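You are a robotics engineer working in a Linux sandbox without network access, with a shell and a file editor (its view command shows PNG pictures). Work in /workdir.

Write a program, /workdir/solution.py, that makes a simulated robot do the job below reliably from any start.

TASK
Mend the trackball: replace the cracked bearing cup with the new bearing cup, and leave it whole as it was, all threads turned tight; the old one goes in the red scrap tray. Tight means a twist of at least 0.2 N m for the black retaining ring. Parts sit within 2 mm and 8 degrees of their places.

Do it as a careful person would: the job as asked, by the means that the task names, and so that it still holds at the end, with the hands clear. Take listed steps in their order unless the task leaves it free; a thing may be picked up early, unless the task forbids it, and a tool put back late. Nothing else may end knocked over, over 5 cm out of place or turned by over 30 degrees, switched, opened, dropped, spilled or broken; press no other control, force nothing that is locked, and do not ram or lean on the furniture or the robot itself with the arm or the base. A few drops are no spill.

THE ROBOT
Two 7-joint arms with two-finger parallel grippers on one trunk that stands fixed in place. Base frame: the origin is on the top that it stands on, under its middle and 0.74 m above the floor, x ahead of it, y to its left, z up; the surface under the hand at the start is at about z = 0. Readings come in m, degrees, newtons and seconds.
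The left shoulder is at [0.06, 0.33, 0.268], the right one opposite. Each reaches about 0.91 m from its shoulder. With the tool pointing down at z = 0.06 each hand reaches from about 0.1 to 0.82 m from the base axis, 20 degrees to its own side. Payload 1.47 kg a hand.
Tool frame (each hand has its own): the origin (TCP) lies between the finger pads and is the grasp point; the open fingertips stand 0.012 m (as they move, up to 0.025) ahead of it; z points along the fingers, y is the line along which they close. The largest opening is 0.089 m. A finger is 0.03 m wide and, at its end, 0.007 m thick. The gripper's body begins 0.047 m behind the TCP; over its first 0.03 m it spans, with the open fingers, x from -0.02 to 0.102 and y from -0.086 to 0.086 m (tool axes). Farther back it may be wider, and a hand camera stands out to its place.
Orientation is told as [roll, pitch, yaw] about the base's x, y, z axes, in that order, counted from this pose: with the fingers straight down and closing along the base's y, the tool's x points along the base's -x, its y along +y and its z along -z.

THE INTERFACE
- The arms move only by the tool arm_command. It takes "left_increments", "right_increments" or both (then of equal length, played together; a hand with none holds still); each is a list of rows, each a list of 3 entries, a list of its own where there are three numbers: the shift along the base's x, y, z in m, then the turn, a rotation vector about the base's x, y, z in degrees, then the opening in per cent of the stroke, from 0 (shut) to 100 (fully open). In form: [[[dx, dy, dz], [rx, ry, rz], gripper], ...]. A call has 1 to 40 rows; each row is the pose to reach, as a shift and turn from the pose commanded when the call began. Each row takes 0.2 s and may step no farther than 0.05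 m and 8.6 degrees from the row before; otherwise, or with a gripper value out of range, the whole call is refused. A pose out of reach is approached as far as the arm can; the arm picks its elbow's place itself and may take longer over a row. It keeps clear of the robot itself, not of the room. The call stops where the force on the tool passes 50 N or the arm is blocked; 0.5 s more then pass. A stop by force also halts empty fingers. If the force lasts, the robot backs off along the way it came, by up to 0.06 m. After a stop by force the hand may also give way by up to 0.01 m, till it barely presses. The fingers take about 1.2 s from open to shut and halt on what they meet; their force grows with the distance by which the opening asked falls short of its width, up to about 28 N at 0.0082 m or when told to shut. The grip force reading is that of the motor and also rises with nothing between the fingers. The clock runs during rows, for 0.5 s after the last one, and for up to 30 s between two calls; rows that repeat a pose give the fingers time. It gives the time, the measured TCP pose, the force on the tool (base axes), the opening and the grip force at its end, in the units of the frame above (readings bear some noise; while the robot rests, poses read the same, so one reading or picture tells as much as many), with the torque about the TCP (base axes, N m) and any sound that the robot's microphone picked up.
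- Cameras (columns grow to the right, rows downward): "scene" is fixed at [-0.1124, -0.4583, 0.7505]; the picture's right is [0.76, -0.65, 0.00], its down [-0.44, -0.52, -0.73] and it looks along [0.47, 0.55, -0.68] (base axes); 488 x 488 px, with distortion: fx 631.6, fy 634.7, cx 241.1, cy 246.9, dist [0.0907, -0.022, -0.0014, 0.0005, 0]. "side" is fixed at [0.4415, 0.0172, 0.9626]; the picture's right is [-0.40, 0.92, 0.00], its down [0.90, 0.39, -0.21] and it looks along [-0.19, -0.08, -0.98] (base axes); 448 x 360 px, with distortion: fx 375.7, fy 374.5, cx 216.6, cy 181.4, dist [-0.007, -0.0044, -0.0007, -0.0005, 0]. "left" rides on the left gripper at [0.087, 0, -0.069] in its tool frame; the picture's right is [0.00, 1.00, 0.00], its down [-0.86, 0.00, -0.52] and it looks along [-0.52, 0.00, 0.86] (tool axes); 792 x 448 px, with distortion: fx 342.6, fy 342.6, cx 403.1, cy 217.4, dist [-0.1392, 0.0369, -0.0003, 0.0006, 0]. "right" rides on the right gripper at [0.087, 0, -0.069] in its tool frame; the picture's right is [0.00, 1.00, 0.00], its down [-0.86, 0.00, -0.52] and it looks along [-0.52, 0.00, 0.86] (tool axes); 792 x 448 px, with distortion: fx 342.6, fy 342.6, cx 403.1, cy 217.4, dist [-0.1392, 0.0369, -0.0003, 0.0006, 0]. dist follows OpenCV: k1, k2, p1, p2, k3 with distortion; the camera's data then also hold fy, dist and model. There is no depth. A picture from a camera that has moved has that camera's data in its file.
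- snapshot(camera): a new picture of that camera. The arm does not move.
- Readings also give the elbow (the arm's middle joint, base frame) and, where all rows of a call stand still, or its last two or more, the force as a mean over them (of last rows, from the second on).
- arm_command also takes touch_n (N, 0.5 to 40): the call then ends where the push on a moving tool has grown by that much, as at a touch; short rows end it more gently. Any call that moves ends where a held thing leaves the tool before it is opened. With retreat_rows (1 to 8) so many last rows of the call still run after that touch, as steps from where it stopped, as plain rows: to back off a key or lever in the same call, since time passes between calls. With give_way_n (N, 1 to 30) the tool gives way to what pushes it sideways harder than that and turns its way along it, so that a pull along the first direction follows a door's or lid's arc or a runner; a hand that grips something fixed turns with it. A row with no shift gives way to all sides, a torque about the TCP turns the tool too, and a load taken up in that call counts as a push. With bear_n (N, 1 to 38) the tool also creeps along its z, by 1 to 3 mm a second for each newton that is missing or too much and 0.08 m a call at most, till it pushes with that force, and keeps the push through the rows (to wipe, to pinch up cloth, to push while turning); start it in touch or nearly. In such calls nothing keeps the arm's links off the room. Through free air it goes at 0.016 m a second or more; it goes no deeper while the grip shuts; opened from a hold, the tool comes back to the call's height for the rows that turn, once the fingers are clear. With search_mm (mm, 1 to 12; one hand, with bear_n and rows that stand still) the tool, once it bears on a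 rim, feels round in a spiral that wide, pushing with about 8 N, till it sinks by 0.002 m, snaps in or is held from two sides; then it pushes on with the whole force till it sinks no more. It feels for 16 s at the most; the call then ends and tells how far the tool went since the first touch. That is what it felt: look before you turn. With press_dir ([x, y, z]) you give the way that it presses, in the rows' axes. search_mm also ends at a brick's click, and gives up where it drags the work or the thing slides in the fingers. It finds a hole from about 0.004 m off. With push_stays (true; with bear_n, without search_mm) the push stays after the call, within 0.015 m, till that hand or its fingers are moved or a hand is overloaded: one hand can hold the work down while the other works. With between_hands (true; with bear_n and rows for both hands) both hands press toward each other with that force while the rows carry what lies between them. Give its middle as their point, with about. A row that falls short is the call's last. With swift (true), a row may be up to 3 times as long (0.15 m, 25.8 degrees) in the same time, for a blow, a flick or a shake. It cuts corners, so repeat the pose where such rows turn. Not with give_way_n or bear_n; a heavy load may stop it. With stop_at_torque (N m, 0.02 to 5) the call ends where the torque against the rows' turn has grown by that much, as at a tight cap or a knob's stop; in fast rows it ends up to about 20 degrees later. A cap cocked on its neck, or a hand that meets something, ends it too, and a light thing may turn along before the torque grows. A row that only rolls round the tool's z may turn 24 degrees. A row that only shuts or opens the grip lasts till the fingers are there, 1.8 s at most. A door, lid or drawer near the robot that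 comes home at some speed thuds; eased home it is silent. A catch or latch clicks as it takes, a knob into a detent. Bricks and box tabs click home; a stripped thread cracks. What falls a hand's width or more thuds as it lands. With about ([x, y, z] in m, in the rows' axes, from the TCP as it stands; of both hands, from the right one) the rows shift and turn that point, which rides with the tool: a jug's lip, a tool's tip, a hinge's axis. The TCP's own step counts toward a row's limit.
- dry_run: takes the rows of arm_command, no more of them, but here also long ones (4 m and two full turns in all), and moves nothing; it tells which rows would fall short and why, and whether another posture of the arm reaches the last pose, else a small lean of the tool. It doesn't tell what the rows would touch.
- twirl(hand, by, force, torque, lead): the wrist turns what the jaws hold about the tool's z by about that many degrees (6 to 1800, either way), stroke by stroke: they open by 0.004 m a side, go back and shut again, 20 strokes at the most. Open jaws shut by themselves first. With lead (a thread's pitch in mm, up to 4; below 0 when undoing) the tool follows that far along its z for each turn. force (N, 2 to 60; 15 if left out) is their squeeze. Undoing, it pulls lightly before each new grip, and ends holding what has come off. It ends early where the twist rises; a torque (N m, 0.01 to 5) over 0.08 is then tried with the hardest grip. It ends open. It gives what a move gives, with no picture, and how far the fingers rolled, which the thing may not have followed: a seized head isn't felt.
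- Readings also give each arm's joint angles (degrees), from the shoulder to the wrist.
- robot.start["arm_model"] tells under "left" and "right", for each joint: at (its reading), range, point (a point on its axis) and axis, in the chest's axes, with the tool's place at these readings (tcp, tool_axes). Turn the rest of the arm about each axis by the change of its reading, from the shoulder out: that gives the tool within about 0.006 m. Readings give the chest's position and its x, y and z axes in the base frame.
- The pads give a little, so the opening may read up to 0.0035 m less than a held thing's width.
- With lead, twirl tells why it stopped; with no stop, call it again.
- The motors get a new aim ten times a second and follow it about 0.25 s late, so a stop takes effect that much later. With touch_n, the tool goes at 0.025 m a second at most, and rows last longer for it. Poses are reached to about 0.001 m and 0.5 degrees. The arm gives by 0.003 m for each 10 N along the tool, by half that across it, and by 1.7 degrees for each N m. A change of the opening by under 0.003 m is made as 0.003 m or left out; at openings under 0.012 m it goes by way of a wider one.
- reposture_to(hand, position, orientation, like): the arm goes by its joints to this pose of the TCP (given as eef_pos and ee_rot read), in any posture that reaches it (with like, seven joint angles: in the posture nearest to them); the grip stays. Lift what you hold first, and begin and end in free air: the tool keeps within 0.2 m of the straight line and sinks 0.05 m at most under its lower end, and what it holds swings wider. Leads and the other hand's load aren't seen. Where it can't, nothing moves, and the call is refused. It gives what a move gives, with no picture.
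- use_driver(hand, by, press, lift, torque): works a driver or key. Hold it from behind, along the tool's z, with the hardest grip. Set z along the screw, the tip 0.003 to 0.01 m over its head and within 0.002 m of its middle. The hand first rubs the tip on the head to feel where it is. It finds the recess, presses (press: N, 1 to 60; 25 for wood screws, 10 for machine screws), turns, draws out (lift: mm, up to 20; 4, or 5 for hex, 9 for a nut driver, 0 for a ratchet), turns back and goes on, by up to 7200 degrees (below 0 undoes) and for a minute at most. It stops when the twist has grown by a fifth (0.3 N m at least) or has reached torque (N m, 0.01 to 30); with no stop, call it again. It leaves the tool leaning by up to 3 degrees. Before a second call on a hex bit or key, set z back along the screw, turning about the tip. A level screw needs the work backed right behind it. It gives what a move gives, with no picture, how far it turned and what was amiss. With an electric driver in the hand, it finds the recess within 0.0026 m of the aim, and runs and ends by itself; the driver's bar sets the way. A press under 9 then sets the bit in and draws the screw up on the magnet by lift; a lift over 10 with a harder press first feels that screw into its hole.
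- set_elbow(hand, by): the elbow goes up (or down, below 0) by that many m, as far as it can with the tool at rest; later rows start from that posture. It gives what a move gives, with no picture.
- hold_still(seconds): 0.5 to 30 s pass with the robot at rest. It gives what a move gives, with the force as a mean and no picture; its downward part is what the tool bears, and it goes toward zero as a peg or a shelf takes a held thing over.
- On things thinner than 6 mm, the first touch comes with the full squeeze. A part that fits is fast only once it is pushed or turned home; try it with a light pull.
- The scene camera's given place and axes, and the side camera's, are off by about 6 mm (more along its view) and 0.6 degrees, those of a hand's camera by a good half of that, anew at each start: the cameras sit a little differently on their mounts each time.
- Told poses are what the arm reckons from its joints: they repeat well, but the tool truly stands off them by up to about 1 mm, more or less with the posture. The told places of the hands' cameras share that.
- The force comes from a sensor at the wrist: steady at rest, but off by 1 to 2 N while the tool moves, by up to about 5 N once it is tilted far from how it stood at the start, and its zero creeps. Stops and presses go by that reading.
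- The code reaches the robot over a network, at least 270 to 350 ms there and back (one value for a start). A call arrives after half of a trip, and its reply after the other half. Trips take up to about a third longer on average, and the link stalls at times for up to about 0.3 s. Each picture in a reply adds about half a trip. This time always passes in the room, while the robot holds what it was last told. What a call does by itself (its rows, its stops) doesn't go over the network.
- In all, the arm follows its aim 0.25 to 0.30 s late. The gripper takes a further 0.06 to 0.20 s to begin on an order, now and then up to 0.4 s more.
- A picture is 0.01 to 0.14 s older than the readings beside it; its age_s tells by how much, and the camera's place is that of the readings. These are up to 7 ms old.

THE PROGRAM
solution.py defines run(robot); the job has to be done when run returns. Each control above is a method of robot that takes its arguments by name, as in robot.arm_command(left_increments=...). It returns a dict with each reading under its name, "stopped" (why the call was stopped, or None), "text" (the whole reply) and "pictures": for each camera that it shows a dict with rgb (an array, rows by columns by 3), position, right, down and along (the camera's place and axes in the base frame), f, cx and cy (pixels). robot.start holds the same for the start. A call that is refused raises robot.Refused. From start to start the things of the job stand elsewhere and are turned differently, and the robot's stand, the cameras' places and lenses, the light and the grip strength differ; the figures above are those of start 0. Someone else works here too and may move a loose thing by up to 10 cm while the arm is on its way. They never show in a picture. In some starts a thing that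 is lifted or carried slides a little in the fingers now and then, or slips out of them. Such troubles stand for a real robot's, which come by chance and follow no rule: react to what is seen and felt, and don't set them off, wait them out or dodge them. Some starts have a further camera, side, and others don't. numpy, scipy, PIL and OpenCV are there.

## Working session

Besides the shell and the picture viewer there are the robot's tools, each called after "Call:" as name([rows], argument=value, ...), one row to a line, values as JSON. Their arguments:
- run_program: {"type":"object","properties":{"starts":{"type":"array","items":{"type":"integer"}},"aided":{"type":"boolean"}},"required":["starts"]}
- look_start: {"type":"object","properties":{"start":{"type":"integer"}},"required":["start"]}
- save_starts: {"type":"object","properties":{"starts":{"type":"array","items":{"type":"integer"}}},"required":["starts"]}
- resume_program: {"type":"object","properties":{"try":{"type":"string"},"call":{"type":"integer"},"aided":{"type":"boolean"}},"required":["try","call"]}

Start 0 reads:
time_s: 0.0
left_eef_pos: [0.3801, 0.0947, 0.3555]
left_ee_rot: [0.0, 0.0, 0.1]
left_contact_force: [0.0, 0.0, 0.0]
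left_moment: [0.0, 0.0, 0.0]
left_width: 0.0888
left_grip_force: 0.0
left_joint angles: [48.4, -15.8, -10.2, 112.0, -2.8, 83.6, -141.0]
left_elbow: [0.047, 0.3592, 0.564]
right_eef_pos: [0.3275, -0.2147, 0.3576]
right_ee_rot: [0.1, 0.0, 0.1]
right_contact_force: [0.0, 0.0, 0.0]
right_moment: [0.0, 0.0, 0.0]
right_width: 0.0888
right_grip_force: 0.1
right_joint angles: [61.4, -41.2, -24.5, 126.9, -15.8, 91.5, -138.0]
right_elbow: [0.004, -0.4778, 0.52]
chest position: [-0.0001, 0.0001, 0.268]
chest axes: [[1.0, 0.0004, 0.0], [-0.0004, 1.0, 0.0], [0.0, 0.0, 1.0]]
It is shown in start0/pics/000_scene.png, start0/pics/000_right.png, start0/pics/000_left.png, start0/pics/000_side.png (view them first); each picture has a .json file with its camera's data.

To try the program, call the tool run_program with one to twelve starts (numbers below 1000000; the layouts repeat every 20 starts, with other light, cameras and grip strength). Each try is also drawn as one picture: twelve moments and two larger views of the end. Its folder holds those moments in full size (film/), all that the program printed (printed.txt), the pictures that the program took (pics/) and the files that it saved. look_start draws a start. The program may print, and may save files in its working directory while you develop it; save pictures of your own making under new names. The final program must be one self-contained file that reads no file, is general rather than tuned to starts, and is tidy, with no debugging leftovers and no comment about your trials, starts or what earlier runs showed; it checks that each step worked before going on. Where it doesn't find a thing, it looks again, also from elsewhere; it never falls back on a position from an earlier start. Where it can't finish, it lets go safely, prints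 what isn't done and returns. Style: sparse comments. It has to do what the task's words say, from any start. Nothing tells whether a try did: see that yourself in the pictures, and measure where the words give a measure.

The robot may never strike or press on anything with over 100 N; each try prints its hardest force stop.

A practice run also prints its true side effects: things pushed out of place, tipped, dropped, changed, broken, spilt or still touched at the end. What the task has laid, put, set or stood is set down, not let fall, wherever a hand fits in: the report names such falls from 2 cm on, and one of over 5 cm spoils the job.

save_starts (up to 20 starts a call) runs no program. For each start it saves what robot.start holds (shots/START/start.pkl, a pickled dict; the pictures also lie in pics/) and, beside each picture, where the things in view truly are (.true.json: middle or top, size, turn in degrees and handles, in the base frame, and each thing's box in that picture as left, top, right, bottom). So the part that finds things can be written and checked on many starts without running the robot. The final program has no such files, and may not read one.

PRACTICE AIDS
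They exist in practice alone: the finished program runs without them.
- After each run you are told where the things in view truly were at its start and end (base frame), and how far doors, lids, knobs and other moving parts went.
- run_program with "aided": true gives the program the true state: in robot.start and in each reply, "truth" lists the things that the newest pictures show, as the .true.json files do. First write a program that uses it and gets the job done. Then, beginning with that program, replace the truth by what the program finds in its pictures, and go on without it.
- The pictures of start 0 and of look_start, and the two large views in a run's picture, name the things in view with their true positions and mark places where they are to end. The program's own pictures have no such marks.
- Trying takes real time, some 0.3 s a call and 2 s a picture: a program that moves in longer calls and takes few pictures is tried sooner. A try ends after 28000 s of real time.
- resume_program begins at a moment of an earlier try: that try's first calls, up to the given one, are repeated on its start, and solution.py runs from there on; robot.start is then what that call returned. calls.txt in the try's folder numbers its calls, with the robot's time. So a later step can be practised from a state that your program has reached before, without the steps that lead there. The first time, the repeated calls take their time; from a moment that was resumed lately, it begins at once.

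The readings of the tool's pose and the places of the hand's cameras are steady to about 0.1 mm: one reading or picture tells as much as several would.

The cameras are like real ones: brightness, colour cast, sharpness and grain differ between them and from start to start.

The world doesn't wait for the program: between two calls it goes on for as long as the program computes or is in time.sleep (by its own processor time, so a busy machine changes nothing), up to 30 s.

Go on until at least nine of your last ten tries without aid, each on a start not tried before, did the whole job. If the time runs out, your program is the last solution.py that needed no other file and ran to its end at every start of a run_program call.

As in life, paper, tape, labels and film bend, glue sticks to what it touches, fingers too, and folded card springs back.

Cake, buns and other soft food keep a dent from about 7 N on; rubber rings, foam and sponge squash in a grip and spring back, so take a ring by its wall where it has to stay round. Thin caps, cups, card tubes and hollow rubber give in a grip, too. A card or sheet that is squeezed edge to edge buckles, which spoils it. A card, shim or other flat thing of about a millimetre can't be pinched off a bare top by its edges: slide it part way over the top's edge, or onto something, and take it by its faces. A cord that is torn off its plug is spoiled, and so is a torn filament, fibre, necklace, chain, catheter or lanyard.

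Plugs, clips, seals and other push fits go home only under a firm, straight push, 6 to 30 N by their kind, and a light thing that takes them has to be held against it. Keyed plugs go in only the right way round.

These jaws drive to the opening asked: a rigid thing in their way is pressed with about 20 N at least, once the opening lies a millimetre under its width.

```bash
cd /workdir; ls -laR . | head -100; cat start0/pics/*.json | head -200
```

```text
.:
total 16
drwxr-xr-x  4 agent agent 4096 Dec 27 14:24 .
drwxr-xr-x 22 root  root  4096 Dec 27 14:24 ..
drwxr-xr-x  2 agent agent 4096 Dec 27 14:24 pics
drwxr-xr-x  3 agent agent 4096 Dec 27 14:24 start0

./pics:
total 8
drwxr-xr-x 2 agent agent 4096 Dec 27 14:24 .
drwxr-xr-x 4 agent agent 4096 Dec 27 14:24 ..

./start0:
total 12
drwxr-xr-x 3 agent agent 4096 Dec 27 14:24 .
drwxr-xr-x 4 agent agent 4096 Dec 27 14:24 ..
drwxr-xr-x 2 agent agent 4096 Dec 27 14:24 pics

./start0/pics:
total 1460
drwxr-xr-x 2 agent agent   4096 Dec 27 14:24 .
drwxr-xr-x 3 agent agent   4096 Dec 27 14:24 ..
-rw-r--r-- 1 agent agent    274 Jan  1  1970 000_left.json
-rw-r--r-- 1 agent agent 451340 Jan  1  1970 000_left.png
-rw-r--r-- 1 agent agent    275 Jan  1  1970 000_right.json
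-rw-r--r-- 1 agent agent 429833 Jan  1  1970 000_right.png
-rw-r--r-- 1 agent agent    276 Jan  1  1970 000_scene.json
-rw-r--r-- 1 agent agent 364592 Jan  1  1970 000_scene.png
-rw-r--r-- 1 agent agent    276 Jan  1  1970 000_side.json
-rw-r--r-- 1 agent agent 215647 Jan  1  1970 000_side.png
{"position": [0.2936, 0.0945, 0.4239], "right": [-0.0006, 1.0, -0.0004], "down": [0.8554, 0.0008, 0.518], "along": [0.518, -0.0001, -0.8554], "f": 342.6, "cx": 403.1, "cy": 217.4, "fy": 342.6, "dist": [-0.1392, 0.0369, -0.0003, 0.0006, 0], "model": "radial", "age_s": 0.038}{"position": [0.2407, -0.2145, 0.4269], "right": [-0.0008, 1.0, 0.0003], "down": [0.8553, 0.0005, 0.5182], "along": [0.5182, 0.0006, -0.8553], "f": 342.6, "cx": 403.1, "cy": 217.4, "fy": 342.6, "dist": [-0.1392, 0.0369, -0.0003, 0.0006, 0], "model": "radial", "age_s": 0.043}{"position": [-0.1124, -0.4583, 0.7505], "right": [0.7599, -0.65, 0.0], "down": [-0.4444, -0.5195, -0.7298], "along": [0.4744, 0.5546, -0.6837], "f": 631.6, "cx": 241.1, "cy": 246.9, "fy": 634.7, "dist": [0.0907, -0.022, -0.0014, 0.0005, 0], "model": "radial", "age_s": 0.083}{"position": [0.4415, 0.0172, 0.9626], "right": [-0.396, 0.9183, 0.0], "down": [0.8975, 0.387, -0.2114], "along": [-0.1941, -0.0837, -0.9774], "f": 375.7, "cx": 216.6, "cy": 181.4, "fy": 374.5, "dist": [-0.007, -0.0044, -0.0007, -0.0005, 0], "model": "radial", "age_s": 0.058}
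```

View /workdir/start0/pics/000_scene.png

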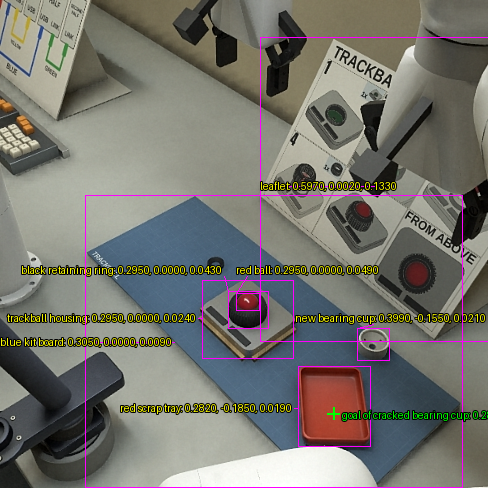

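View /workdir/start0/pics/000_right.png

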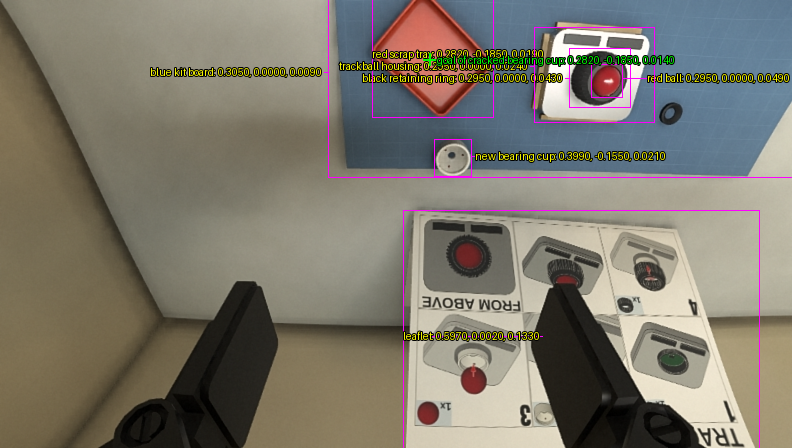

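View /workdir/start0/pics/000_left.png

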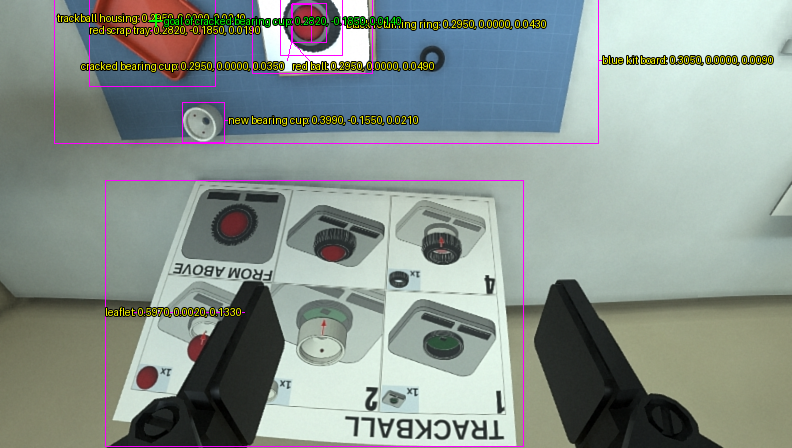

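View /workdir/start0/pics/000_side.png

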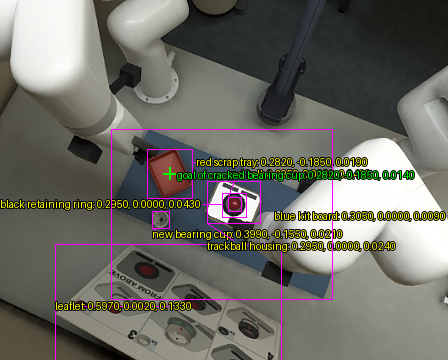

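Call:
save_starts(starts=[0,1,2,3,4,5,6,7,8,9,10,11,12,13,14,15,16,17,18,19])

```text
shots/0: start.pkl, pics/000_scene.true.json, pics/000_right.true.json, pics/000_left.true.json, pics/000_side.true.json
shots/1: start.pkl, pics/000_scene.true.json, pics/000_right.true.json, pics/000_left.true.json, pics/000_side.true.json
shots/2: start.pkl, pics/000_scene.true.json, pics/000_right.true.json, pics/000_left.true.json, pics/000_side.true.json
shots/3: start.pkl, pics/000_scene.true.json, pics/000_right.true.json, pics/000_left.true.json, pics/000_side.true.json
shots/4: start.pkl, pics/000_scene.true.json, pics/000_right.true.json, pics/000_left.true.json, pics/000_side.true.json
shots/5: start.pkl, pics/000_scene.true.json, pics/000_right.true.json, pics/000_left.true.json, pics/000_side.true.json
shots/6: start.pkl, pics/000_scene.true.json, pics/000_right.true.json, pics/000_left.true.json, pics/000_side.true.json
shots/7: start.pkl, pics/000_scene.true.json, pics/000_right.true.json, pics/000_left.true.json, pics/000_side.true.json
shots/8: start.pkl, pics/000_scene.true.json, pics/000_right.true.json, pics/000_left.true.json, pics/000_side.true.json
shots/9: start.pkl, pics/000_scene.true.json, pics/000_right.true.json, pics/000_left.true.json, pics/000_side.true.json
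shots/10: start.pkl, pics/000_scene.true.json, pics/000_right.true.json, pics/000_left.true.json, pics/000_side.true.json
shots/11: start.pkl, pics/000_scene.true.json, pics/000_right.true.json, pics/000_left.true.json, pics/000_side.true.json
shots/12: start.pkl, pics/000_scene.true.json, pics/000_right.true.json, pics/000_left.true.json, pics/000_side.true.json
shots/13: start.pkl, pics/000_scene.true.json, pics/000_right.true.json, pics/000_left.true.json, pics/000_side.true.json
shots/14: start.pkl, pics/000_scene.true.json, pics/000_right.true.json, pics/000_left.true.json, pics/000_side.true.json
shots/15: start.pkl, pics/000_scene.true.json, pics/000_right.true.json, pics/000_left.true.json, pics/000_side.true.json
shots/16: start.pkl, pics/000_scene.true.json, pics/000_right.true.json, pics/000_left.true.json, pics/000_side.true.json
shots/17: start.pkl, pics/000_scene.true.json, pics/000_right.true.json, pics/000_left.true.json, pics/000_side.true.json
shots/18: start.pkl, pics/000_scene.true.json, pics/000_right.true.json, pics/000_left.true.json, pics/000_side.true.json
shots/19: start.pkl, pics/000_scene.true.json, pics/000_right.true.json, pics/000_left.true.json, pics/000_side.true.json
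```

```bash
cd /workdir; nproc; free -g; python3 -c "import cv2, scipy, numpy, sys; print(cv2.__version__, scipy.__version__, numpy.__version__, sys.version)"; pip list 2>/dev/null | head -50
```

```text
2
               total        used        free      shared  buff/cache   available
Mem:               3           0           3           0           0           3
Swap:              0           0           0
4.12.0 1.16.1 2.3.5 3.13.15 (main, Aug  5 2026, 12:25:43) [GCC 15.3.0]
```

```bash
cd /workdir; cat shots/0/pics/000_right.true.json; echo; python3 -c "
import pickle
d=pickle.load(open('shots/0/start.pkl','rb'))
for k,v in d.items():
    if k=='pictures':
        for c,p in v.items(): print(c,{a:(b if a!='rgb' else b.shape) for a,b in p.items()})
    else: print(k,repr(v))
"; python3 -c "
import json,glob
for s in range(20):
    T={}
    for f in glob.glob(f'shots/{s}/pics/*.true.json'):
        j=json.load(open(f))
        for t in (j if isinstance(j,list) else j['things']):
            T[t['name']]=t
    print(s)
    for n,t in T.items(): print('   ',n,{k:v for k,v in t.items() if k not in('name','box')})
"
```

```text
{"time_s": 0.0, "things": [{"name": "new bearing cup", "centre": [0.399, -0.155, 0.021], "size": [0.042, 0.042, 0.021], "yaw": 105.0, "tilt": 0, "foot_top_z": [0.01, 0.031], "box": [434, 139, 471, 176]}, {"name": "red ball", "centre": [0.295, 0.0, 0.049], "size": [0.034, 0.034, 0.034], "yaw": -90.0, "tilt": 0, "foot_top_z": [0.032, 0.066], "box": [591, 64, 622, 97]}, {"name": "black retaining ring", "centre": [0.295, 0.0, 0.043], "size": [0.058, 0.058, 0.026], "yaw": -90.0, "tilt": 0, "foot_top_z": [0.03, 0.056], "box": [569, 48, 630, 107]}, {"name": "cracked bearing cup", "centre": [0.295, 0.0, 0.035], "size": [0.042, 0.042, 0.021], "yaw": -90.0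, "tilt": 0, "foot_top_z": [0.024, 0.045]}, {"name": "scrap tray", "top": [0.282, -0.185, 0.014], "size": [0.104, 0.079], "yaw": -132.0}, {"name": "red scrap tray", "centre": [0.282, -0.185, 0.019], "size": [0.11, 0.085, 0.018], "yaw": -132.0, "tilt": 0, "foot_top_z": [0.01, 0.028], "box": [372, -8, 493, 117]}, {"name": "leaflet", "centre": [0.597, 0.002, 0.133], "size": [0.42, 0.193, 0.265], "yaw": -94.0, "tilt": 0, "foot_top_z": [0.0, 0.265], "box": [403, 210, 759, 466]}, {"name": "trackball housing", "centre": [0.295, 0.0, 0.024], "size": [0.112, 0.096, 0.027], "yaw": -90.0, "tilt": 0, "foot_top_z": [0.01, 0.037], "box": [534, 27, 654, 122]}, {"name": "blue kit board", "centre": [0.305, 0.0, 0.009], "size": [0.58, 0.23, 0.018], "yaw": -90.0, "tilt": 0, "foot_top_z": [0.0, 0.018], "box": [328, -30, 824, 177]}]}
stopped None
text 'time_s: 0.0\nleft_eef_pos: [0.3801, 0.0947, 0.3555]\nleft_ee_rot: [0.0, 0.0, 0.1]\nleft_contact_force: [0.0, 0.0, 0.0]\nleft_moment: [0.0, 0.0, 0.0]\nleft_width: 0.0888\nleft_grip_force: 0.0\nleft_joint angles: [48.4, -15.8, -10.2, 112.0, -2.8, 83.6, -141.0]\nleft_elbow: [0.047, 0.3592, 0.564]\nright_eef_pos: [0.3275, -0.2147, 0.3576]\nright_ee_rot: [0.1, 0.0, 0.1]\nright_contact_force: [0.0, 0.0, 0.0]\nright_moment: [0.0, 0.0, 0.0]\nright_width: 0.0888\nright_grip_force: 0.1\nright_joint angles: [61.4, -41.2, -24.5, 126.9, -15.8, 91.5, -138.0]\nright_elbow: [0.004, -0.4778, 0.52]\nchest position: [-0.0001, 0.0001, 0.268]\nchest axes: [[1.0, 0.0004, 0.0], [-0.0004, 1.0, 0.0], [0.0, 0.0, 1.0]]'
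time_s 0.0
left_eef_pos [0.3801, 0.0947, 0.3555]
left_ee_rot [0.0, 0.0, 0.1]
left_contact_force [0.0, 0.0, 0.0]
left_moment [0.0, 0.0, 0.0]
left_width 0.0888
left_grip_force 0.0
left_joint angles [48.4, -15.8, -10.2, 112.0, -2.8, 83.6, -141.0]
left_elbow [0.047, 0.3592, 0.564]
right_eef_pos [0.3275, -0.2147, 0.3576]
right_ee_rot [0.1, 0.0, 0.1]
right_contact_force [0.0, 0.0, 0.0]
right_moment [0.0, 0.0, 0.0]
right_width 0.0888
right_grip_force 0.1
right_joint angles [61.4, -41.2, -24.5, 126.9, -15.8, 91.5, -138.0]
right_elbow [0.004, -0.4778, 0.52]
chest position [-0.0001, 0.0001, 0.268]
chest axes [[1.0, 0.0004, 0.0], [-0.0004, 1.0, 0.0], [0.0, 0.0, 1.0]]
scene {'position': array([-0.1124, -0.4583,  0.7505]), 'right': array([ 0.7599, -0.65  ,  0.    ]), 'down': array([-0.4444, -0.5195, -0.7298]), 'along': array([ 0.4744,  0.5546, -0.6837]), 'f': 631.6, 'cx': 241.1, 'cy': 246.9, 'fy': 634.7, 'dist': array([ 0.0907, -0.022 , -0.0014,  0.0005,  0.    ]), 'model': 'radial', 'age_s': 0.083, 'rgb': (488, 488, 3)}
right {'position': array([ 0.2407, -0.2145,  0.4269]), 'right': array([-8.e-04,  1.e+00,  3.e-04]), 'down': array([8.553e-01, 5.000e-04, 5.182e-01]), 'along': array([ 5.182e-01,  6.000e-04, -8.553e-01]), 'f': 342.6, 'cx': 403.1, 'cy': 217.4, 'fy': 342.6, 'dist': array([-0.1392,  0.0369, -0.0003,  0.0006,  0.    ]), 'model': 'radial', 'age_s': 0.043, 'rgb': (448, 792, 3)}
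left {'position': array([0.2936, 0.0945, 0.4239]), 'right': array([-6.e-04,  1.e+00, -4.e-04]), 'down': array([8.554e-01, 8.000e-04, 5.180e-01]), 'along': array([ 5.180e-01, -1.000e-04, -8.554e-01]), 'f': 342.6, 'cx': 403.1, 'cy': 217.4, 'fy': 342.6, 'dist': array([-0.1392,  0.0369, -0.0003,  0.0006,  0.    ]), 'model': 'radial', 'age_s': 0.038, 'rgb': (448, 792, 3)}
side {'position': array([0.4415, 0.0172, 0.9626]), 'right': array([-0.396 ,  0.9183,  0.    ]), 'down': array([ 0.8975,  0.387 , -0.2114]), 'along': array([-0.1941, -0.0837, -0.9774]), 'f': 375.7, 'cx': 216.6, 'cy': 181.4, 'fy': 374.5, 'dist': array([-0.007 , -0.0044, -0.0007, -0.0005,  0.    ]), 'model': 'radial', 'age_s': 0.058, 'rgb': (360, 448, 3)}
arm_model {'left': {'at': [48.42, -15.79, -10.18, 112.01, -2.8, 83.56, -141.03], 'range': [[-175.0, 175.0], [-116.0, 118.0], [-175.0, 175.0], [-3.0, 181.0], [-175.0, 175.0], [-95.0, 178.0], [-175.0, 175.0]], 'point': [[0.06, 0.33, 0.0], [0.06, 0.33, 0.0], [0.0071, 0.3896, 0.282], [0.047, 0.3586, 0.296], [0.3209, 0.1422, 0.3345], [0.3209, 0.1422, 0.3345], [0.3801, 0.0945, 0.2375]], 'axis': [[0.0, 0.0, -1.0], [0.748, 0.6637, 0.0], [0.1806, -0.2035, -0.9623], [0.6233, 0.7805, -0.0481], [-0.773, 0.6243, 0.1124], [0.6283, 0.7779, 0.0005], [-0.0001, -0.0005, 1.0]], 'slides': [False, False, False, False, False, False, False], 'tcp': [0.3801, 0.0946, 0.0877], 'tool_axes': [[-1.0, -0.0008, -0.0001], [-0.0008, 1.0, 0.0005], [0.0001, 0.0005, -1.0]]}, 'right': {'at': [61.42, -41.18, -24.48, 126.85, -15.81, 91.54, -138.0], 'range': [[-175.0, 175.0], [-116.0, 118.0], [-175.0, 175.0], [-3.0, 181.0], [-175.0, 175.0], [-95.0, 178.0], [-175.0, 175.0]], 'point': [[0.06, -0.33, 0.0], [0.06, -0.33, 0.0], [-0.0323, -0.4994, 0.2206], [0.004, -0.4782, 0.252], [0.2709, -0.266, 0.3362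], [0.2709, -0.266, 0.3362], [0.3273, -0.215, 0.2393]], 'axis': [[0.0, 0.0, 1.0], [-0.8782, 0.4783, 0.0], [-0.3149, -0.5782, 0.7527], [-0.6501, 0.7092, 0.2728], [0.7422, 0.6696, 0.0281], [-0.6698, 0.7425, 0.0004], [0.0006, 0.0012, -1.0]], 'slides': [False, False, False, False, False, False, False], 'tcp': [0.3274, -0.2148, 0.0895], 'tool_axes': [[-1.0, -0.001, -0.0006], [-0.001, 1.0, 0.0012], [0.0006, 0.0012, -1.0]]}}
0
    new bearing cup {'centre': [0.399, -0.155, 0.021], 'size': [0.042, 0.042, 0.021], 'yaw': 105.0, 'tilt': 0, 'foot_top_z': [0.01, 0.031]}
    red ball {'centre': [0.295, 0.0, 0.049], 'size': [0.034, 0.034, 0.034], 'yaw': -90.0, 'tilt': 0, 'foot_top_z': [0.032, 0.066]}
    black retaining ring {'centre': [0.295, 0.0, 0.043], 'size': [0.058, 0.058, 0.026], 'yaw': -90.0, 'tilt': 0, 'foot_top_z': [0.03, 0.056]}
    cracked bearing cup {'centre': [0.295, 0.0, 0.035], 'size': [0.042, 0.042, 0.021], 'yaw': -90.0, 'tilt': 0, 'foot_top_z': [0.024, 0.045]}
    scrap tray {'top': [0.282, -0.185, 0.014], 'size': [0.104, 0.079], 'yaw': -132.0}
    red scrap tray {'centre': [0.282, -0.185, 0.019], 'size': [0.11, 0.085, 0.018], 'yaw': -132.0, 'tilt': 0, 'foot_top_z': [0.01, 0.028]}
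    leaflet {'centre': [0.597, 0.002, 0.133], 'size': [0.42, 0.193, 0.265], 'yaw': -94.0, 'tilt': 0, 'foot_top_z': [0.0, 0.265]}
    trackball housing {'centre': [0.295, 0.0, 0.024], 'size': [0.112, 0.096, 0.027], 'yaw': -90.0, 'tilt': 0, 'foot_top_z': [0.01, 0.037]}
    blue kit board {'centre': [0.305, 0.0, 0.009], 'size': [0.58, 0.23, 0.018], 'yaw': -90.0, 'tilt': 0, 'foot_top_z': [0.0, 0.018]}
1
    new bearing cup {'centre': [0.293, -0.099, 0.021], 'size': [0.042, 0.042, 0.021], 'yaw': -54.0, 'tilt': 0, 'foot_top_z': [0.01, 0.031]}
    red ball {'centre': [0.245, 0.1, 0.049], 'size': [0.034, 0.034, 0.034], 'yaw': -90.0, 'tilt': 0, 'foot_top_z': [0.032, 0.066]}
    black retaining ring {'centre': [0.245, 0.1, 0.043], 'size': [0.058, 0.058, 0.026], 'yaw': -90.0, 'tilt': 0, 'foot_top_z': [0.03, 0.056]}
    scrap tray {'top': [0.2, -0.105, 0.014], 'size': [0.104, 0.079], 'yaw': -90.0}
    leaflet {'centre': [0.52, 0.155, 0.133], 'size': [0.42, 0.193, 0.265], 'yaw': -88.0, 'tilt': 0, 'foot_top_z': [0.0, 0.265]}
    red scrap tray {'centre': [0.2, -0.105, 0.019], 'size': [0.11, 0.085, 0.018], 'yaw': -90.0, 'tilt': 0, 'foot_top_z': [0.01, 0.028]}
    trackball housing {'centre': [0.245, 0.1, 0.024], 'size': [0.112, 0.096, 0.027], 'yaw': -90.0, 'tilt': 0, 'foot_top_z': [0.01, 0.037]}
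    blue kit board {'centre': [0.255, 0.1, 0.009], 'size': [0.58, 0.23, 0.018], 'yaw': -90.0, 'tilt': 0, 'foot_top_z': [0.0, 0.018]}
2
    new bearing cup {'centre': [0.344, -0.148, 0.021], 'size': [0.042, 0.042, 0.021], 'yaw': -146.0, 'tilt': 0, 'foot_top_z': [0.01, 0.031]}
    red ball {'centre': [0.295, 0.05, 0.049], 'size': [0.034, 0.034, 0.034], 'yaw': -90.0, 'tilt': 0, 'foot_top_z': [0.032, 0.066]}
    black retaining ring {'centre': [0.295, 0.05, 0.043], 'size': [0.058, 0.058, 0.026], 'yaw': -90.0, 'tilt': 0, 'foot_top_z': [0.03, 0.056]}
    scrap tray {'top': [0.25, -0.155, 0.014], 'size': [0.104, 0.079], 'yaw': -90.0}
    leaflet {'centre': [0.555, -0.057, 0.133], 'size': [0.42, 0.193, 0.265], 'yaw': -90.0, 'tilt': 0, 'foot_top_z': [0.0, 0.265]}
    trackball housing {'centre': [0.295, 0.05, 0.024], 'size': [0.112, 0.096, 0.027], 'yaw': -90.0, 'tilt': 0, 'foot_top_z': [0.01, 0.037]}
    blue kit board {'centre': [0.305, 0.05, 0.009], 'size': [0.58, 0.23, 0.018], 'yaw': -90.0, 'tilt': 0, 'foot_top_z': [0.0, 0.018]}
    red scrap tray {'centre': [0.25, -0.155, 0.019], 'size': [0.11, 0.085, 0.018], 'yaw': -90.0, 'tilt': 0, 'foot_top_z': [0.01, 0.028]}
3
    new bearing cup {'centre': [0.403, -0.05, 0.021], 'size': [0.042, 0.042, 0.021], 'yaw': -68.0, 'tilt': 0, 'foot_top_z': [0.01, 0.031]}
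    red ball {'centre': [0.295, 0.1, 0.049], 'size': [0.034, 0.034, 0.034], 'yaw': -90.0, 'tilt': 0, 'foot_top_z': [0.032, 0.066]}
    black retaining ring {'centre': [0.295, 0.1, 0.043], 'size': [0.058, 0.058, 0.026], 'yaw': -90.0, 'tilt': 0, 'foot_top_z': [0.03, 0.056]}
    scrap tray {'top': [0.25, -0.105, 0.014], 'size': [0.104, 0.079], 'yaw': -90.0}
    leaflet {'centre': [0.558, 0.041, 0.133], 'size': [0.42, 0.193, 0.265], 'yaw': -91.0, 'tilt': 0, 'foot_top_z': [0.0, 0.265]}
    red scrap tray {'centre': [0.25, -0.105, 0.019], 'size': [0.11, 0.085, 0.018], 'yaw': -90.0, 'tilt': 0, 'foot_top_z': [0.01, 0.028]}
    trackball housing {'centre': [0.295, 0.1, 0.024], 'size': [0.112, 0.096, 0.027], 'yaw': -90.0, 'tilt': 0, 'foot_top_z': [0.01, 0.037]}
    blue kit board {'centre': [0.305, 0.1, 0.009], 'size': [0.58, 0.23, 0.018], 'yaw': -90.0, 'tilt': 0, 'foot_top_z': [0.0, 0.018]}
4
    new bearing cup {'centre': [0.285, -0.059, 0.021], 'size': [0.042, 0.042, 0.021], 'yaw': -90.0, 'tilt': 0, 'foot_top_z': [0.01, 0.031]}
    red ball {'centre': [0.245, 0.15, 0.049], 'size': [0.034, 0.034, 0.034], 'yaw': -90.0, 'tilt': 0, 'foot_top_z': [0.032, 0.066]}
    black retaining ring {'centre': [0.245, 0.15, 0.043], 'size': [0.058, 0.058, 0.026], 'yaw': -90.0, 'tilt': 0, 'foot_top_z': [0.03, 0.056]}
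    cracked bearing cup {'centre': [0.245, 0.15, 0.035], 'size': [0.042, 0.042, 0.021], 'yaw': -90.0, 'tilt': 0, 'foot_top_z': [0.024, 0.045]}
    scrap tray {'top': [0.2, -0.055, 0.014], 'size': [0.104, 0.079], 'yaw': -90.0}
    leaflet {'centre': [0.537, 0.117, 0.133], 'size': [0.42, 0.193, 0.265], 'yaw': -96.0, 'tilt': 0, 'foot_top_z': [0.0, 0.265]}
    trackball housing {'centre': [0.245, 0.15, 0.024], 'size': [0.112, 0.096, 0.027], 'yaw': -90.0, 'tilt': 0, 'foot_top_z': [0.01, 0.037]}
    blue kit board {'centre': [0.255, 0.15, 0.009], 'size': [0.58, 0.23, 0.018], 'yaw': -90.0, 'tilt': 0, 'foot_top_z': [0.0, 0.018]}
    red scrap tray {'centre': [0.2, -0.055, 0.019], 'size': [0.11, 0.085, 0.018], 'yaw': -90.0, 'tilt': 0, 'foot_top_z': [0.01, 0.028]}
5
    new bearing cup {'centre': [0.302, -0.06, 0.021], 'size': [0.042, 0.042, 0.021], 'yaw': -46.0, 'tilt': 0, 'foot_top_z': [0.01, 0.031]}
    red ball {'centre': [0.245, 0.1, 0.049], 'size': [0.034, 0.034, 0.034], 'yaw': -90.0, 'tilt': 0, 'foot_top_z': [0.032, 0.066]}
    black retaining ring {'centre': [0.245, 0.1, 0.043], 'size': [0.058, 0.058, 0.026], 'yaw': -90.0, 'tilt': 0, 'foot_top_z': [0.03, 0.056]}
    scrap tray {'top': [0.2, -0.105, 0.014], 'size': [0.104, 0.079], 'yaw': -90.0}
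    leaflet {'centre': [0.558, 0.002, 0.133], 'size': [0.42, 0.193, 0.265], 'yaw': -89.0, 'tilt': 0, 'foot_top_z': [0.0, 0.265]}
    red scrap tray {'centre': [0.2, -0.105, 0.019], 'size': [0.11, 0.085, 0.018], 'yaw': -90.0, 'tilt': 0, 'foot_top_z': [0.01, 0.028]}
    trackball housing {'centre': [0.245, 0.1, 0.024], 'size': [0.112, 0.096, 0.027], 'yaw': -90.0, 'tilt': 0, 'foot_top_z': [0.01, 0.037]}
    blue kit board {'centre': [0.255, 0.1, 0.009], 'size': [0.58, 0.23, 0.018], 'yaw': -90.0, 'tilt': 0, 'foot_top_z': [0.0, 0.018]}
6
    new bearing cup {'centre': [0.428, -0.028, 0.018], 'size': [0.042, 0.042, 0.021], 'yaw': -179.0, 'tilt': 25, 'foot_top_z': [-0.001, 0.037]}
    red ball {'centre': [0.295, 0.05, 0.049], 'size': [0.034, 0.034, 0.034], 'yaw': -90.0, 'tilt': 0, 'foot_top_z': [0.032, 0.066]}
    black retaining ring {'centre': [0.295, 0.05, 0.043], 'size': [0.058, 0.058, 0.026], 'yaw': -90.0, 'tilt': 0, 'foot_top_z': [0.03, 0.056]}
    scrap tray {'top': [0.269, -0.093, 0.014], 'size': [0.104, 0.079], 'yaw': -52.0}
    leaflet {'centre': [0.587, -0.051, 0.133], 'size': [0.42, 0.193, 0.265], 'yaw': -89.0, 'tilt': 0, 'foot_top_z': [0.0, 0.265]}
    red scrap tray {'centre': [0.269, -0.093, 0.019], 'size': [0.11, 0.085, 0.018], 'yaw': -52.0, 'tilt': 0, 'foot_top_z': [0.01, 0.028]}
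    trackball housing {'centre': [0.295, 0.05, 0.024], 'size': [0.112, 0.096, 0.027], 'yaw': -90.0, 'tilt': 0, 'foot_top_z': [0.01, 0.037]}
    blue kit board {'centre': [0.305, 0.05, 0.009], 'size': [0.58, 0.23, 0.018], 'yaw': -90.0, 'tilt': 0, 'foot_top_z': [0.0, 0.018]}
7
    new bearing cup {'centre': [0.314, -0.121, 0.021], 'size': [0.042, 0.042, 0.021], 'yaw': 137.0, 'tilt': 0, 'foot_top_z': [0.01, 0.031]}
    red ball {'centre': [0.245, 0.0, 0.049], 'size': [0.034, 0.034, 0.034], 'yaw': -90.0, 'tilt': 0, 'foot_top_z': [0.032, 0.066]}
    black retaining ring {'centre': [0.245, 0.0, 0.043], 'size': [0.058, 0.058, 0.026], 'yaw': -90.0, 'tilt': 0, 'foot_top_z': [0.03, 0.056]}
    scrap tray {'top': [0.2, -0.205, 0.014], 'size': [0.104, 0.079], 'yaw': -90.0}
    leaflet {'centre': [0.517, -0.035, 0.133], 'size': [0.42, 0.193, 0.265], 'yaw': -84.0, 'tilt': 0, 'foot_top_z': [0.0, 0.265]}
    trackball housing {'centre': [0.245, 0.0, 0.024], 'size': [0.112, 0.096, 0.027], 'yaw': -90.0, 'tilt': 0, 'foot_top_z': [0.01, 0.037]}
    blue kit board {'centre': [0.255, 0.0, 0.009], 'size': [0.58, 0.23, 0.018], 'yaw': -90.0, 'tilt': 0, 'foot_top_z': [0.0, 0.018]}
    red scrap tray {'centre': [0.2, -0.205, 0.019], 'size': [0.11, 0.085, 0.018], 'yaw': -90.0, 'tilt': 0, 'foot_top_z': [0.01, 0.028]}
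8
    new bearing cup {'centre': [0.308, -0.086, 0.021], 'size': [0.042, 0.042, 0.021], 'yaw': -21.0, 'tilt': 0, 'foot_top_z': [0.01, 0.031]}
    red ball {'centre': [0.245, 0.1, 0.049], 'size': [0.034, 0.034, 0.034], 'yaw': -90.0, 'tilt': 0, 'foot_top_z': [0.032, 0.066]}
    black retaining ring {'centre': [0.245, 0.1, 0.043], 'size': [0.058, 0.058, 0.026], 'yaw': -90.0, 'tilt': 0, 'foot_top_z': [0.03, 0.056]}
    scrap tray {'top': [0.194, -0.05, 0.014], 'size': [0.104, 0.079], 'yaw': -62.0}
    leaflet {'centre': [0.529, 0.054, 0.133], 'size': [0.42, 0.193, 0.265], 'yaw': -87.0, 'tilt': 0, 'foot_top_z': [0.0, 0.265]}
    red scrap tray {'centre': [0.194, -0.05, 0.019], 'size': [0.11, 0.085, 0.018], 'yaw': -62.0, 'tilt': 0, 'foot_top_z': [0.01, 0.028]}
    trackball housing {'centre': [0.245, 0.1, 0.024], 'size': [0.112, 0.096, 0.027], 'yaw': -90.0, 'tilt': 0, 'foot_top_z': [0.01, 0.037]}
    blue kit board {'centre': [0.255, 0.1, 0.009], 'size': [0.58, 0.23, 0.018], 'yaw': -90.0, 'tilt': 0, 'foot_top_z': [0.0, 0.018]}
9
    new bearing cup {'centre': [0.385, -0.058, 0.021], 'size': [0.042, 0.042, 0.021], 'yaw': -106.0, 'tilt': 0, 'foot_top_z': [0.01, 0.031]}
    red ball {'centre': [0.295, 0.05, 0.049], 'size': [0.034, 0.034, 0.034], 'yaw': -90.0, 'tilt': 0, 'foot_top_z': [0.032, 0.066]}
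    black retaining ring {'centre': [0.295, 0.05, 0.043], 'size': [0.058, 0.058, 0.026], 'yaw': -90.0, 'tilt': 0, 'foot_top_z': [0.03, 0.056]}
    scrap tray {'top': [0.25, -0.082, 0.014], 'size': [0.104, 0.079], 'yaw': -167.0}
    leaflet {'centre': [0.598, 0.07, 0.133], 'size': [0.42, 0.193, 0.265], 'yaw': -91.0, 'tilt': 0, 'foot_top_z': [0.0, 0.265]}
    trackball housing {'centre': [0.295, 0.05, 0.024], 'size': [0.112, 0.096, 0.027], 'yaw': -90.0, 'tilt': 0, 'foot_top_z': [0.01, 0.037]}
    blue kit board {'centre': [0.305, 0.05, 0.009], 'size': [0.58, 0.23, 0.018], 'yaw': -90.0, 'tilt': 0, 'foot_top_z': [0.0, 0.018]}
    red scrap tray {'centre': [0.25, -0.082, 0.019], 'size': [0.11, 0.085, 0.018], 'yaw': -167.0, 'tilt': 0, 'foot_top_z': [0.01, 0.028]}
10
    new bearing cup {'centre': [0.321, -0.019, 0.021], 'size': [0.042, 0.042, 0.021], 'yaw': -53.0, 'tilt': 0, 'foot_top_z': [0.01, 0.031]}
    red ball {'centre': [0.245, 0.2, 0.049], 'size': [0.034, 0.034, 0.034], 'yaw': -90.0, 'tilt': 0, 'foot_top_z': [0.032, 0.066]}
    black retaining ring {'centre': [0.245, 0.2, 0.043], 'size': [0.058, 0.058, 0.026], 'yaw': -90.0, 'tilt': 0, 'foot_top_z': [0.03, 0.056]}
    scrap tray {'top': [0.2, -0.005, 0.014], 'size': [0.104, 0.079], 'yaw': -90.0}
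    leaflet {'centre': [0.54, 0.223, 0.133], 'size': [0.42, 0.193, 0.265], 'yaw': -91.0, 'tilt': 0, 'foot_top_z': [0.0, 0.265]}
    red scrap tray {'centre': [0.2, -0.005, 0.019], 'size': [0.11, 0.085, 0.018], 'yaw': -90.0, 'tilt': 0, 'foot_top_z': [0.01, 0.028]}
    trackball housing {'centre': [0.245, 0.2, 0.024], 'size': [0.112, 0.096, 0.027], 'yaw': -90.0, 'tilt': 0, 'foot_top_z': [0.01, 0.037]}
    blue kit board {'centre': [0.255, 0.2, 0.009], 'size': [0.58, 0.23, 0.018], 'yaw': -90.0, 'tilt': 0, 'foot_top_z': [0.0, 0.018]}
11
    new bearing cup {'centre': [0.29, -0.025, 0.021], 'size': [0.042, 0.042, 0.021], 'yaw': -117.0, 'tilt': 0, 'foot_top_z': [0.01, 0.031]}
    red ball {'centre': [0.245, 0.15, 0.049], 'size': [0.034, 0.034, 0.034], 'yaw': -90.0, 'tilt': 0, 'foot_top_z': [0.032, 0.066]}
    black retaining ring {'centre': [0.245, 0.15, 0.043], 'size': [0.058, 0.058, 0.026], 'yaw': -90.0, 'tilt': 0, 'foot_top_z': [0.03, 0.056]}
    scrap tray {'top': [0.2, -0.055, 0.014], 'size': [0.104, 0.079], 'yaw': -90.0}
    leaflet {'centre': [0.527, 0.152, 0.133], 'size': [0.42, 0.193, 0.265], 'yaw': -79.0, 'tilt': 0, 'foot_top_z': [0.0, 0.265]}
    trackball housing {'centre': [0.245, 0.15, 0.024], 'size': [0.112, 0.096, 0.027], 'yaw': -90.0, 'tilt': 0, 'foot_top_z': [0.01, 0.037]}
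    blue kit board {'centre': [0.255, 0.15, 0.009], 'size': [0.58, 0.23, 0.018], 'yaw': -90.0, 'tilt': 0, 'foot_top_z': [0.0, 0.018]}
    red scrap tray {'centre': [0.2, -0.055, 0.019], 'size': [0.11, 0.085, 0.018], 'yaw': -90.0, 'tilt': 0, 'foot_top_z': [0.01, 0.028]}
12
    new bearing cup {'centre': [0.357, 0.034, 0.021], 'size': [0.042, 0.042, 0.021], 'yaw': 155.0, 'tilt': 0, 'foot_top_z': [0.01, 0.031]}
    red ball {'centre': [0.245, 0.1, 0.049], 'size': [0.034, 0.034, 0.034], 'yaw': -90.0, 'tilt': 0, 'foot_top_z': [0.032, 0.066]}
    black retaining ring {'centre': [0.245, 0.1, 0.043], 'size': [0.058, 0.058, 0.026], 'yaw': -90.0, 'tilt': 0, 'foot_top_z': [0.03, 0.056]}
    scrap tray {'top': [0.235, -0.1, 0.014], 'size': [0.104, 0.079], 'yaw': -63.0}
    leaflet {'centre': [0.516, 0.083, 0.133], 'size': [0.42, 0.193, 0.265], 'yaw': -87.0, 'tilt': 0, 'foot_top_z': [0.0, 0.265]}
    red scrap tray {'centre': [0.235, -0.1, 0.019], 'size': [0.11, 0.085, 0.018], 'yaw': -63.0, 'tilt': 0, 'foot_top_z': [0.01, 0.028]}
    trackball housing {'centre': [0.245, 0.1, 0.024], 'size': [0.112, 0.096, 0.027], 'yaw': -90.0, 'tilt': 0, 'foot_top_z': [0.01, 0.037]}
    blue kit board {'centre': [0.255, 0.1, 0.009], 'size': [0.58, 0.23, 0.018], 'yaw': -90.0, 'tilt': 0, 'foot_top_z': [0.0, 0.018]}
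13
    new bearing cup {'centre': [0.408, -0.003, 0.021], 'size': [0.042, 0.042, 0.021], 'yaw': -86.0, 'tilt': 0, 'foot_top_z': [0.01, 0.031]}
    red ball {'centre': [0.295, 0.05, 0.049], 'size': [0.034, 0.034, 0.034], 'yaw': -90.0, 'tilt': 0, 'foot_top_z': [0.032, 0.066]}
    black retaining ring {'centre': [0.295, 0.05, 0.043], 'size': [0.058, 0.058, 0.026], 'yaw': -90.0, 'tilt': 0, 'foot_top_z': [0.03, 0.056]}
    scrap tray {'top': [0.237, -0.081, 0.014], 'size': [0.104, 0.079], 'yaw': 170.0}
    leaflet {'centre': [0.573, 0.127, 0.133], 'size': [0.42, 0.193, 0.265], 'yaw': -84.0, 'tilt': 0, 'foot_top_z': [0.0, 0.265]}
    trackball housing {'centre': [0.295, 0.05, 0.024], 'size': [0.112, 0.096, 0.027], 'yaw': -90.0, 'tilt': 0, 'foot_top_z': [0.01, 0.037]}
    blue kit board {'centre': [0.305, 0.05, 0.009], 'size': [0.58, 0.23, 0.018], 'yaw': -90.0, 'tilt': 0, 'foot_top_z': [0.0, 0.018]}
    red scrap tray {'centre': [0.237, -0.081, 0.019], 'size': [0.11, 0.085, 0.018], 'yaw': 170.0, 'tilt': 0, 'foot_top_z': [0.01, 0.028]}
14
    new bearing cup {'centre': [0.39, 0.106, 0.021], 'size': [0.042, 0.042, 0.021], 'yaw': 145.0, 'tilt': 0, 'foot_top_z': [0.01, 0.031]}
    red ball {'centre': [0.295, 0.1, 0.049], 'size': [0.034, 0.034, 0.034], 'yaw': -90.0, 'tilt': 0, 'foot_top_z': [0.032, 0.066]}
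    black retaining ring {'centre': [0.295, 0.1, 0.043], 'size': [0.058, 0.058, 0.026], 'yaw': -90.0, 'tilt': 0, 'foot_top_z': [0.03, 0.056]}
    scrap tray {'top': [0.25, -0.105, 0.014], 'size': [0.104, 0.079], 'yaw': -90.0}
    leaflet {'centre': [0.583, 0.131, 0.133], 'size': [0.42, 0.193, 0.265], 'yaw': -93.0, 'tilt': 0, 'foot_top_z': [0.0, 0.265]}
    red scrap tray {'centre': [0.25, -0.105, 0.019], 'size': [0.11, 0.085, 0.018], 'yaw': -90.0, 'tilt': 0, 'foot_top_z': [0.01, 0.028]}
    trackball housing {'centre': [0.295, 0.1, 0.024], 'size': [0.112, 0.096, 0.027], 'yaw': -90.0, 'tilt': 0, 'foot_top_z': [0.01, 0.037]}
    blue kit board {'centre': [0.305, 0.1, 0.009], 'size': [0.58, 0.23, 0.018], 'yaw': -90.0, 'tilt': 0, 'foot_top_z': [0.0, 0.018]}
15
    new bearing cup {'centre': [0.358, -0.118, 0.021], 'size': [0.042, 0.042, 0.021], 'yaw': -168.0, 'tilt': 0, 'foot_top_z': [0.01, 0.031]}
    red ball {'centre': [0.295, 0.05, 0.049], 'size': [0.034, 0.034, 0.034], 'yaw': -90.0, 'tilt': 0, 'foot_top_z': [0.032, 0.066]}
    black retaining ring {'centre': [0.295, 0.05, 0.043], 'size': [0.058, 0.058, 0.026], 'yaw': -90.0, 'tilt': 0, 'foot_top_z': [0.03, 0.056]}
    cracked bearing cup {'centre': [0.295, 0.05, 0.035], 'size': [0.042, 0.042, 0.021], 'yaw': -90.0, 'tilt': 0, 'foot_top_z': [0.024, 0.045]}
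    scrap tray {'top': [0.247, -0.083, 0.014], 'size': [0.104, 0.079], 'yaw': 21.0}
    leaflet {'centre': [0.566, 0.087, 0.133], 'size': [0.42, 0.193, 0.265], 'yaw': -96.0, 'tilt': 0, 'foot_top_z': [0.0, 0.265]}
    trackball housing {'centre': [0.295, 0.05, 0.024], 'size': [0.112, 0.096, 0.027], 'yaw': -90.0, 'tilt': 0, 'foot_top_z': [0.01, 0.037]}
    blue kit board {'centre': [0.305, 0.05, 0.009], 'size': [0.58, 0.23, 0.018], 'yaw': -90.0, 'tilt': 0, 'foot_top_z': [0.0, 0.018]}
    red scrap tray {'centre': [0.247, -0.083, 0.019], 'size': [0.11, 0.085, 0.018], 'yaw': 21.0, 'tilt': 0, 'foot_top_z': [0.01, 0.028]}
16
    new bearing cup {'centre': [0.353, 0.025, 0.021], 'size': [0.042, 0.042, 0.021], 'yaw': 162.0, 'tilt': 0, 'foot_top_z': [0.01, 0.031]}
    red ball {'centre': [0.245, 0.1, 0.049], 'size': [0.034, 0.034, 0.034], 'yaw': -90.0, 'tilt': 0, 'foot_top_z': [0.032, 0.066]}
    black retaining ring {'centre': [0.245, 0.1, 0.043], 'size': [0.058, 0.058, 0.026], 'yaw': -90.0, 'tilt': 0, 'foot_top_z': [0.03, 0.056]}
    scrap tray {'top': [0.2, -0.105, 0.014], 'size': [0.104, 0.079], 'yaw': -90.0}
    leaflet {'centre': [0.534, -0.009, 0.133], 'size': [0.42, 0.193, 0.265], 'yaw': -94.0, 'tilt': 0, 'foot_top_z': [0.0, 0.265]}
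    red scrap tray {'centre': [0.2, -0.105, 0.019], 'size': [0.11, 0.085, 0.018], 'yaw': -90.0, 'tilt': 0, 'foot_top_z': [0.01, 0.028]}
    trackball housing {'centre': [0.245, 0.1, 0.024], 'size': [0.112, 0.096, 0.027], 'yaw': -90.0, 'tilt': 0, 'foot_top_z': [0.01, 0.037]}
    blue kit board {'centre': [0.255, 0.1, 0.009], 'size': [0.58, 0.23, 0.018], 'yaw': -90.0, 'tilt': 0, 'foot_top_z': [0.0, 0.018]}
17
    new bearing cup {'centre': [0.417, -0.129, 0.021], 'size': [0.042, 0.042, 0.021], 'yaw': 38.0, 'tilt': 0, 'foot_top_z': [0.01, 0.031]}
    red ball {'centre': [0.295, 0.0, 0.049], 'size': [0.034, 0.034, 0.034], 'yaw': -90.0, 'tilt': 0, 'foot_top_z': [0.032, 0.066]}
    black retaining ring {'centre': [0.295, 0.0, 0.043], 'size': [0.058, 0.058, 0.026], 'yaw': -90.0, 'tilt': 0, 'foot_top_z': [0.03, 0.056]}
    cracked bearing cup {'centre': [0.295, 0.0, 0.035], 'size': [0.042, 0.042, 0.021], 'yaw': -90.0, 'tilt': 0, 'foot_top_z': [0.024, 0.045]}
    scrap tray {'top': [0.25, -0.205, 0.014], 'size': [0.104, 0.079], 'yaw': -90.0}
    trackball housing {'centre': [0.295, 0.0, 0.024], 'size': [0.112, 0.096, 0.027], 'yaw': -90.0, 'tilt': 0, 'foot_top_z': [0.01, 0.037]}
    leaflet {'centre': [0.58, -0.021, 0.133], 'size': [0.42, 0.193, 0.265], 'yaw': -85.0, 'tilt': 0, 'foot_top_z': [0.0, 0.265]}
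    blue kit board {'centre': [0.305, 0.0, 0.009], 'size': [0.58, 0.23, 0.018], 'yaw': -90.0, 'tilt': 0, 'foot_top_z': [0.0, 0.018]}
    red scrap tray {'centre': [0.25, -0.205, 0.019], 'size': [0.11, 0.085, 0.018], 'yaw': -90.0, 'tilt': 0, 'foot_top_z': [0.01, 0.028]}
18
    new bearing cup {'centre': [0.3, -0.09, 0.021], 'size': [0.042, 0.042, 0.021], 'yaw': -177.0, 'tilt': 0, 'foot_top_z': [0.01, 0.031]}
    red ball {'centre': [0.245, 0.1, 0.049], 'size': [0.034, 0.034, 0.034], 'yaw': -90.0, 'tilt': 0, 'foot_top_z': [0.032, 0.066]}
    black retaining ring {'centre': [0.245, 0.1, 0.043], 'size': [0.058, 0.058, 0.026], 'yaw': -90.0, 'tilt': 0, 'foot_top_z': [0.03, 0.056]}
    scrap tray {'top': [0.2, -0.105, 0.014], 'size': [0.104, 0.079], 'yaw': -90.0}
    leaflet {'centre': [0.51, 0.023, 0.133], 'size': [0.42, 0.193, 0.265], 'yaw': -88.0, 'tilt': 0, 'foot_top_z': [0.0, 0.265]}
    trackball housing {'centre': [0.245, 0.1, 0.024], 'size': [0.112, 0.096, 0.027], 'yaw': -90.0, 'tilt': 0, 'foot_top_z': [0.01, 0.037]}
    blue kit board {'centre': [0.255, 0.1, 0.009], 'size': [0.58, 0.23, 0.018], 'yaw': -90.0, 'tilt': 0, 'foot_top_z': [0.0, 0.018]}
    red scrap tray {'centre': [0.2, -0.105, 0.019], 'size': [0.11, 0.085, 0.018], 'yaw': -90.0, 'tilt': 0, 'foot_top_z': [0.01, 0.028]}
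19
    new bearing cup {'centre': [0.302, 0.08, 0.021], 'size': [0.042, 0.042, 0.021], 'yaw': -56.0, 'tilt': 0, 'foot_top_z': [0.01, 0.031]}
    red ball {'centre': [0.245, 0.2, 0.049], 'size': [0.034, 0.034, 0.034], 'yaw': -90.0, 'tilt': 0, 'foot_top_z': [0.032, 0.066]}
    black retaining ring {'centre': [0.245, 0.2, 0.043], 'size': [0.058, 0.058, 0.026], 'yaw': -90.0, 'tilt': 0, 'foot_top_z': [0.03, 0.056]}
    scrap tray {'top': [0.209, 0.068, 0.014], 'size': [0.104, 0.079], 'yaw': -86.0}
    leaflet {'centre': [0.532, 0.145, 0.133], 'size': [0.42, 0.193, 0.265], 'yaw': -88.0, 'tilt': 0, 'foot_top_z': [0.0, 0.265]}
    red scrap tray {'centre': [0.209, 0.068, 0.019], 'size': [0.11, 0.085, 0.018], 'yaw': -86.0, 'tilt': 0, 'foot_top_z': [0.01, 0.028]}
    trackball housing {'centre': [0.245, 0.2, 0.024], 'size': [0.112, 0.096, 0.027], 'yaw': -90.0, 'tilt': 0, 'foot_top_z': [0.01, 0.037]}
    blue kit board {'centre': [0.255, 0.2, 0.009], 'size': [0.58, 0.23, 0.018], 'yaw': -90.0, 'tilt': 0, 'foot_top_z': [0.0, 0.018]}
```

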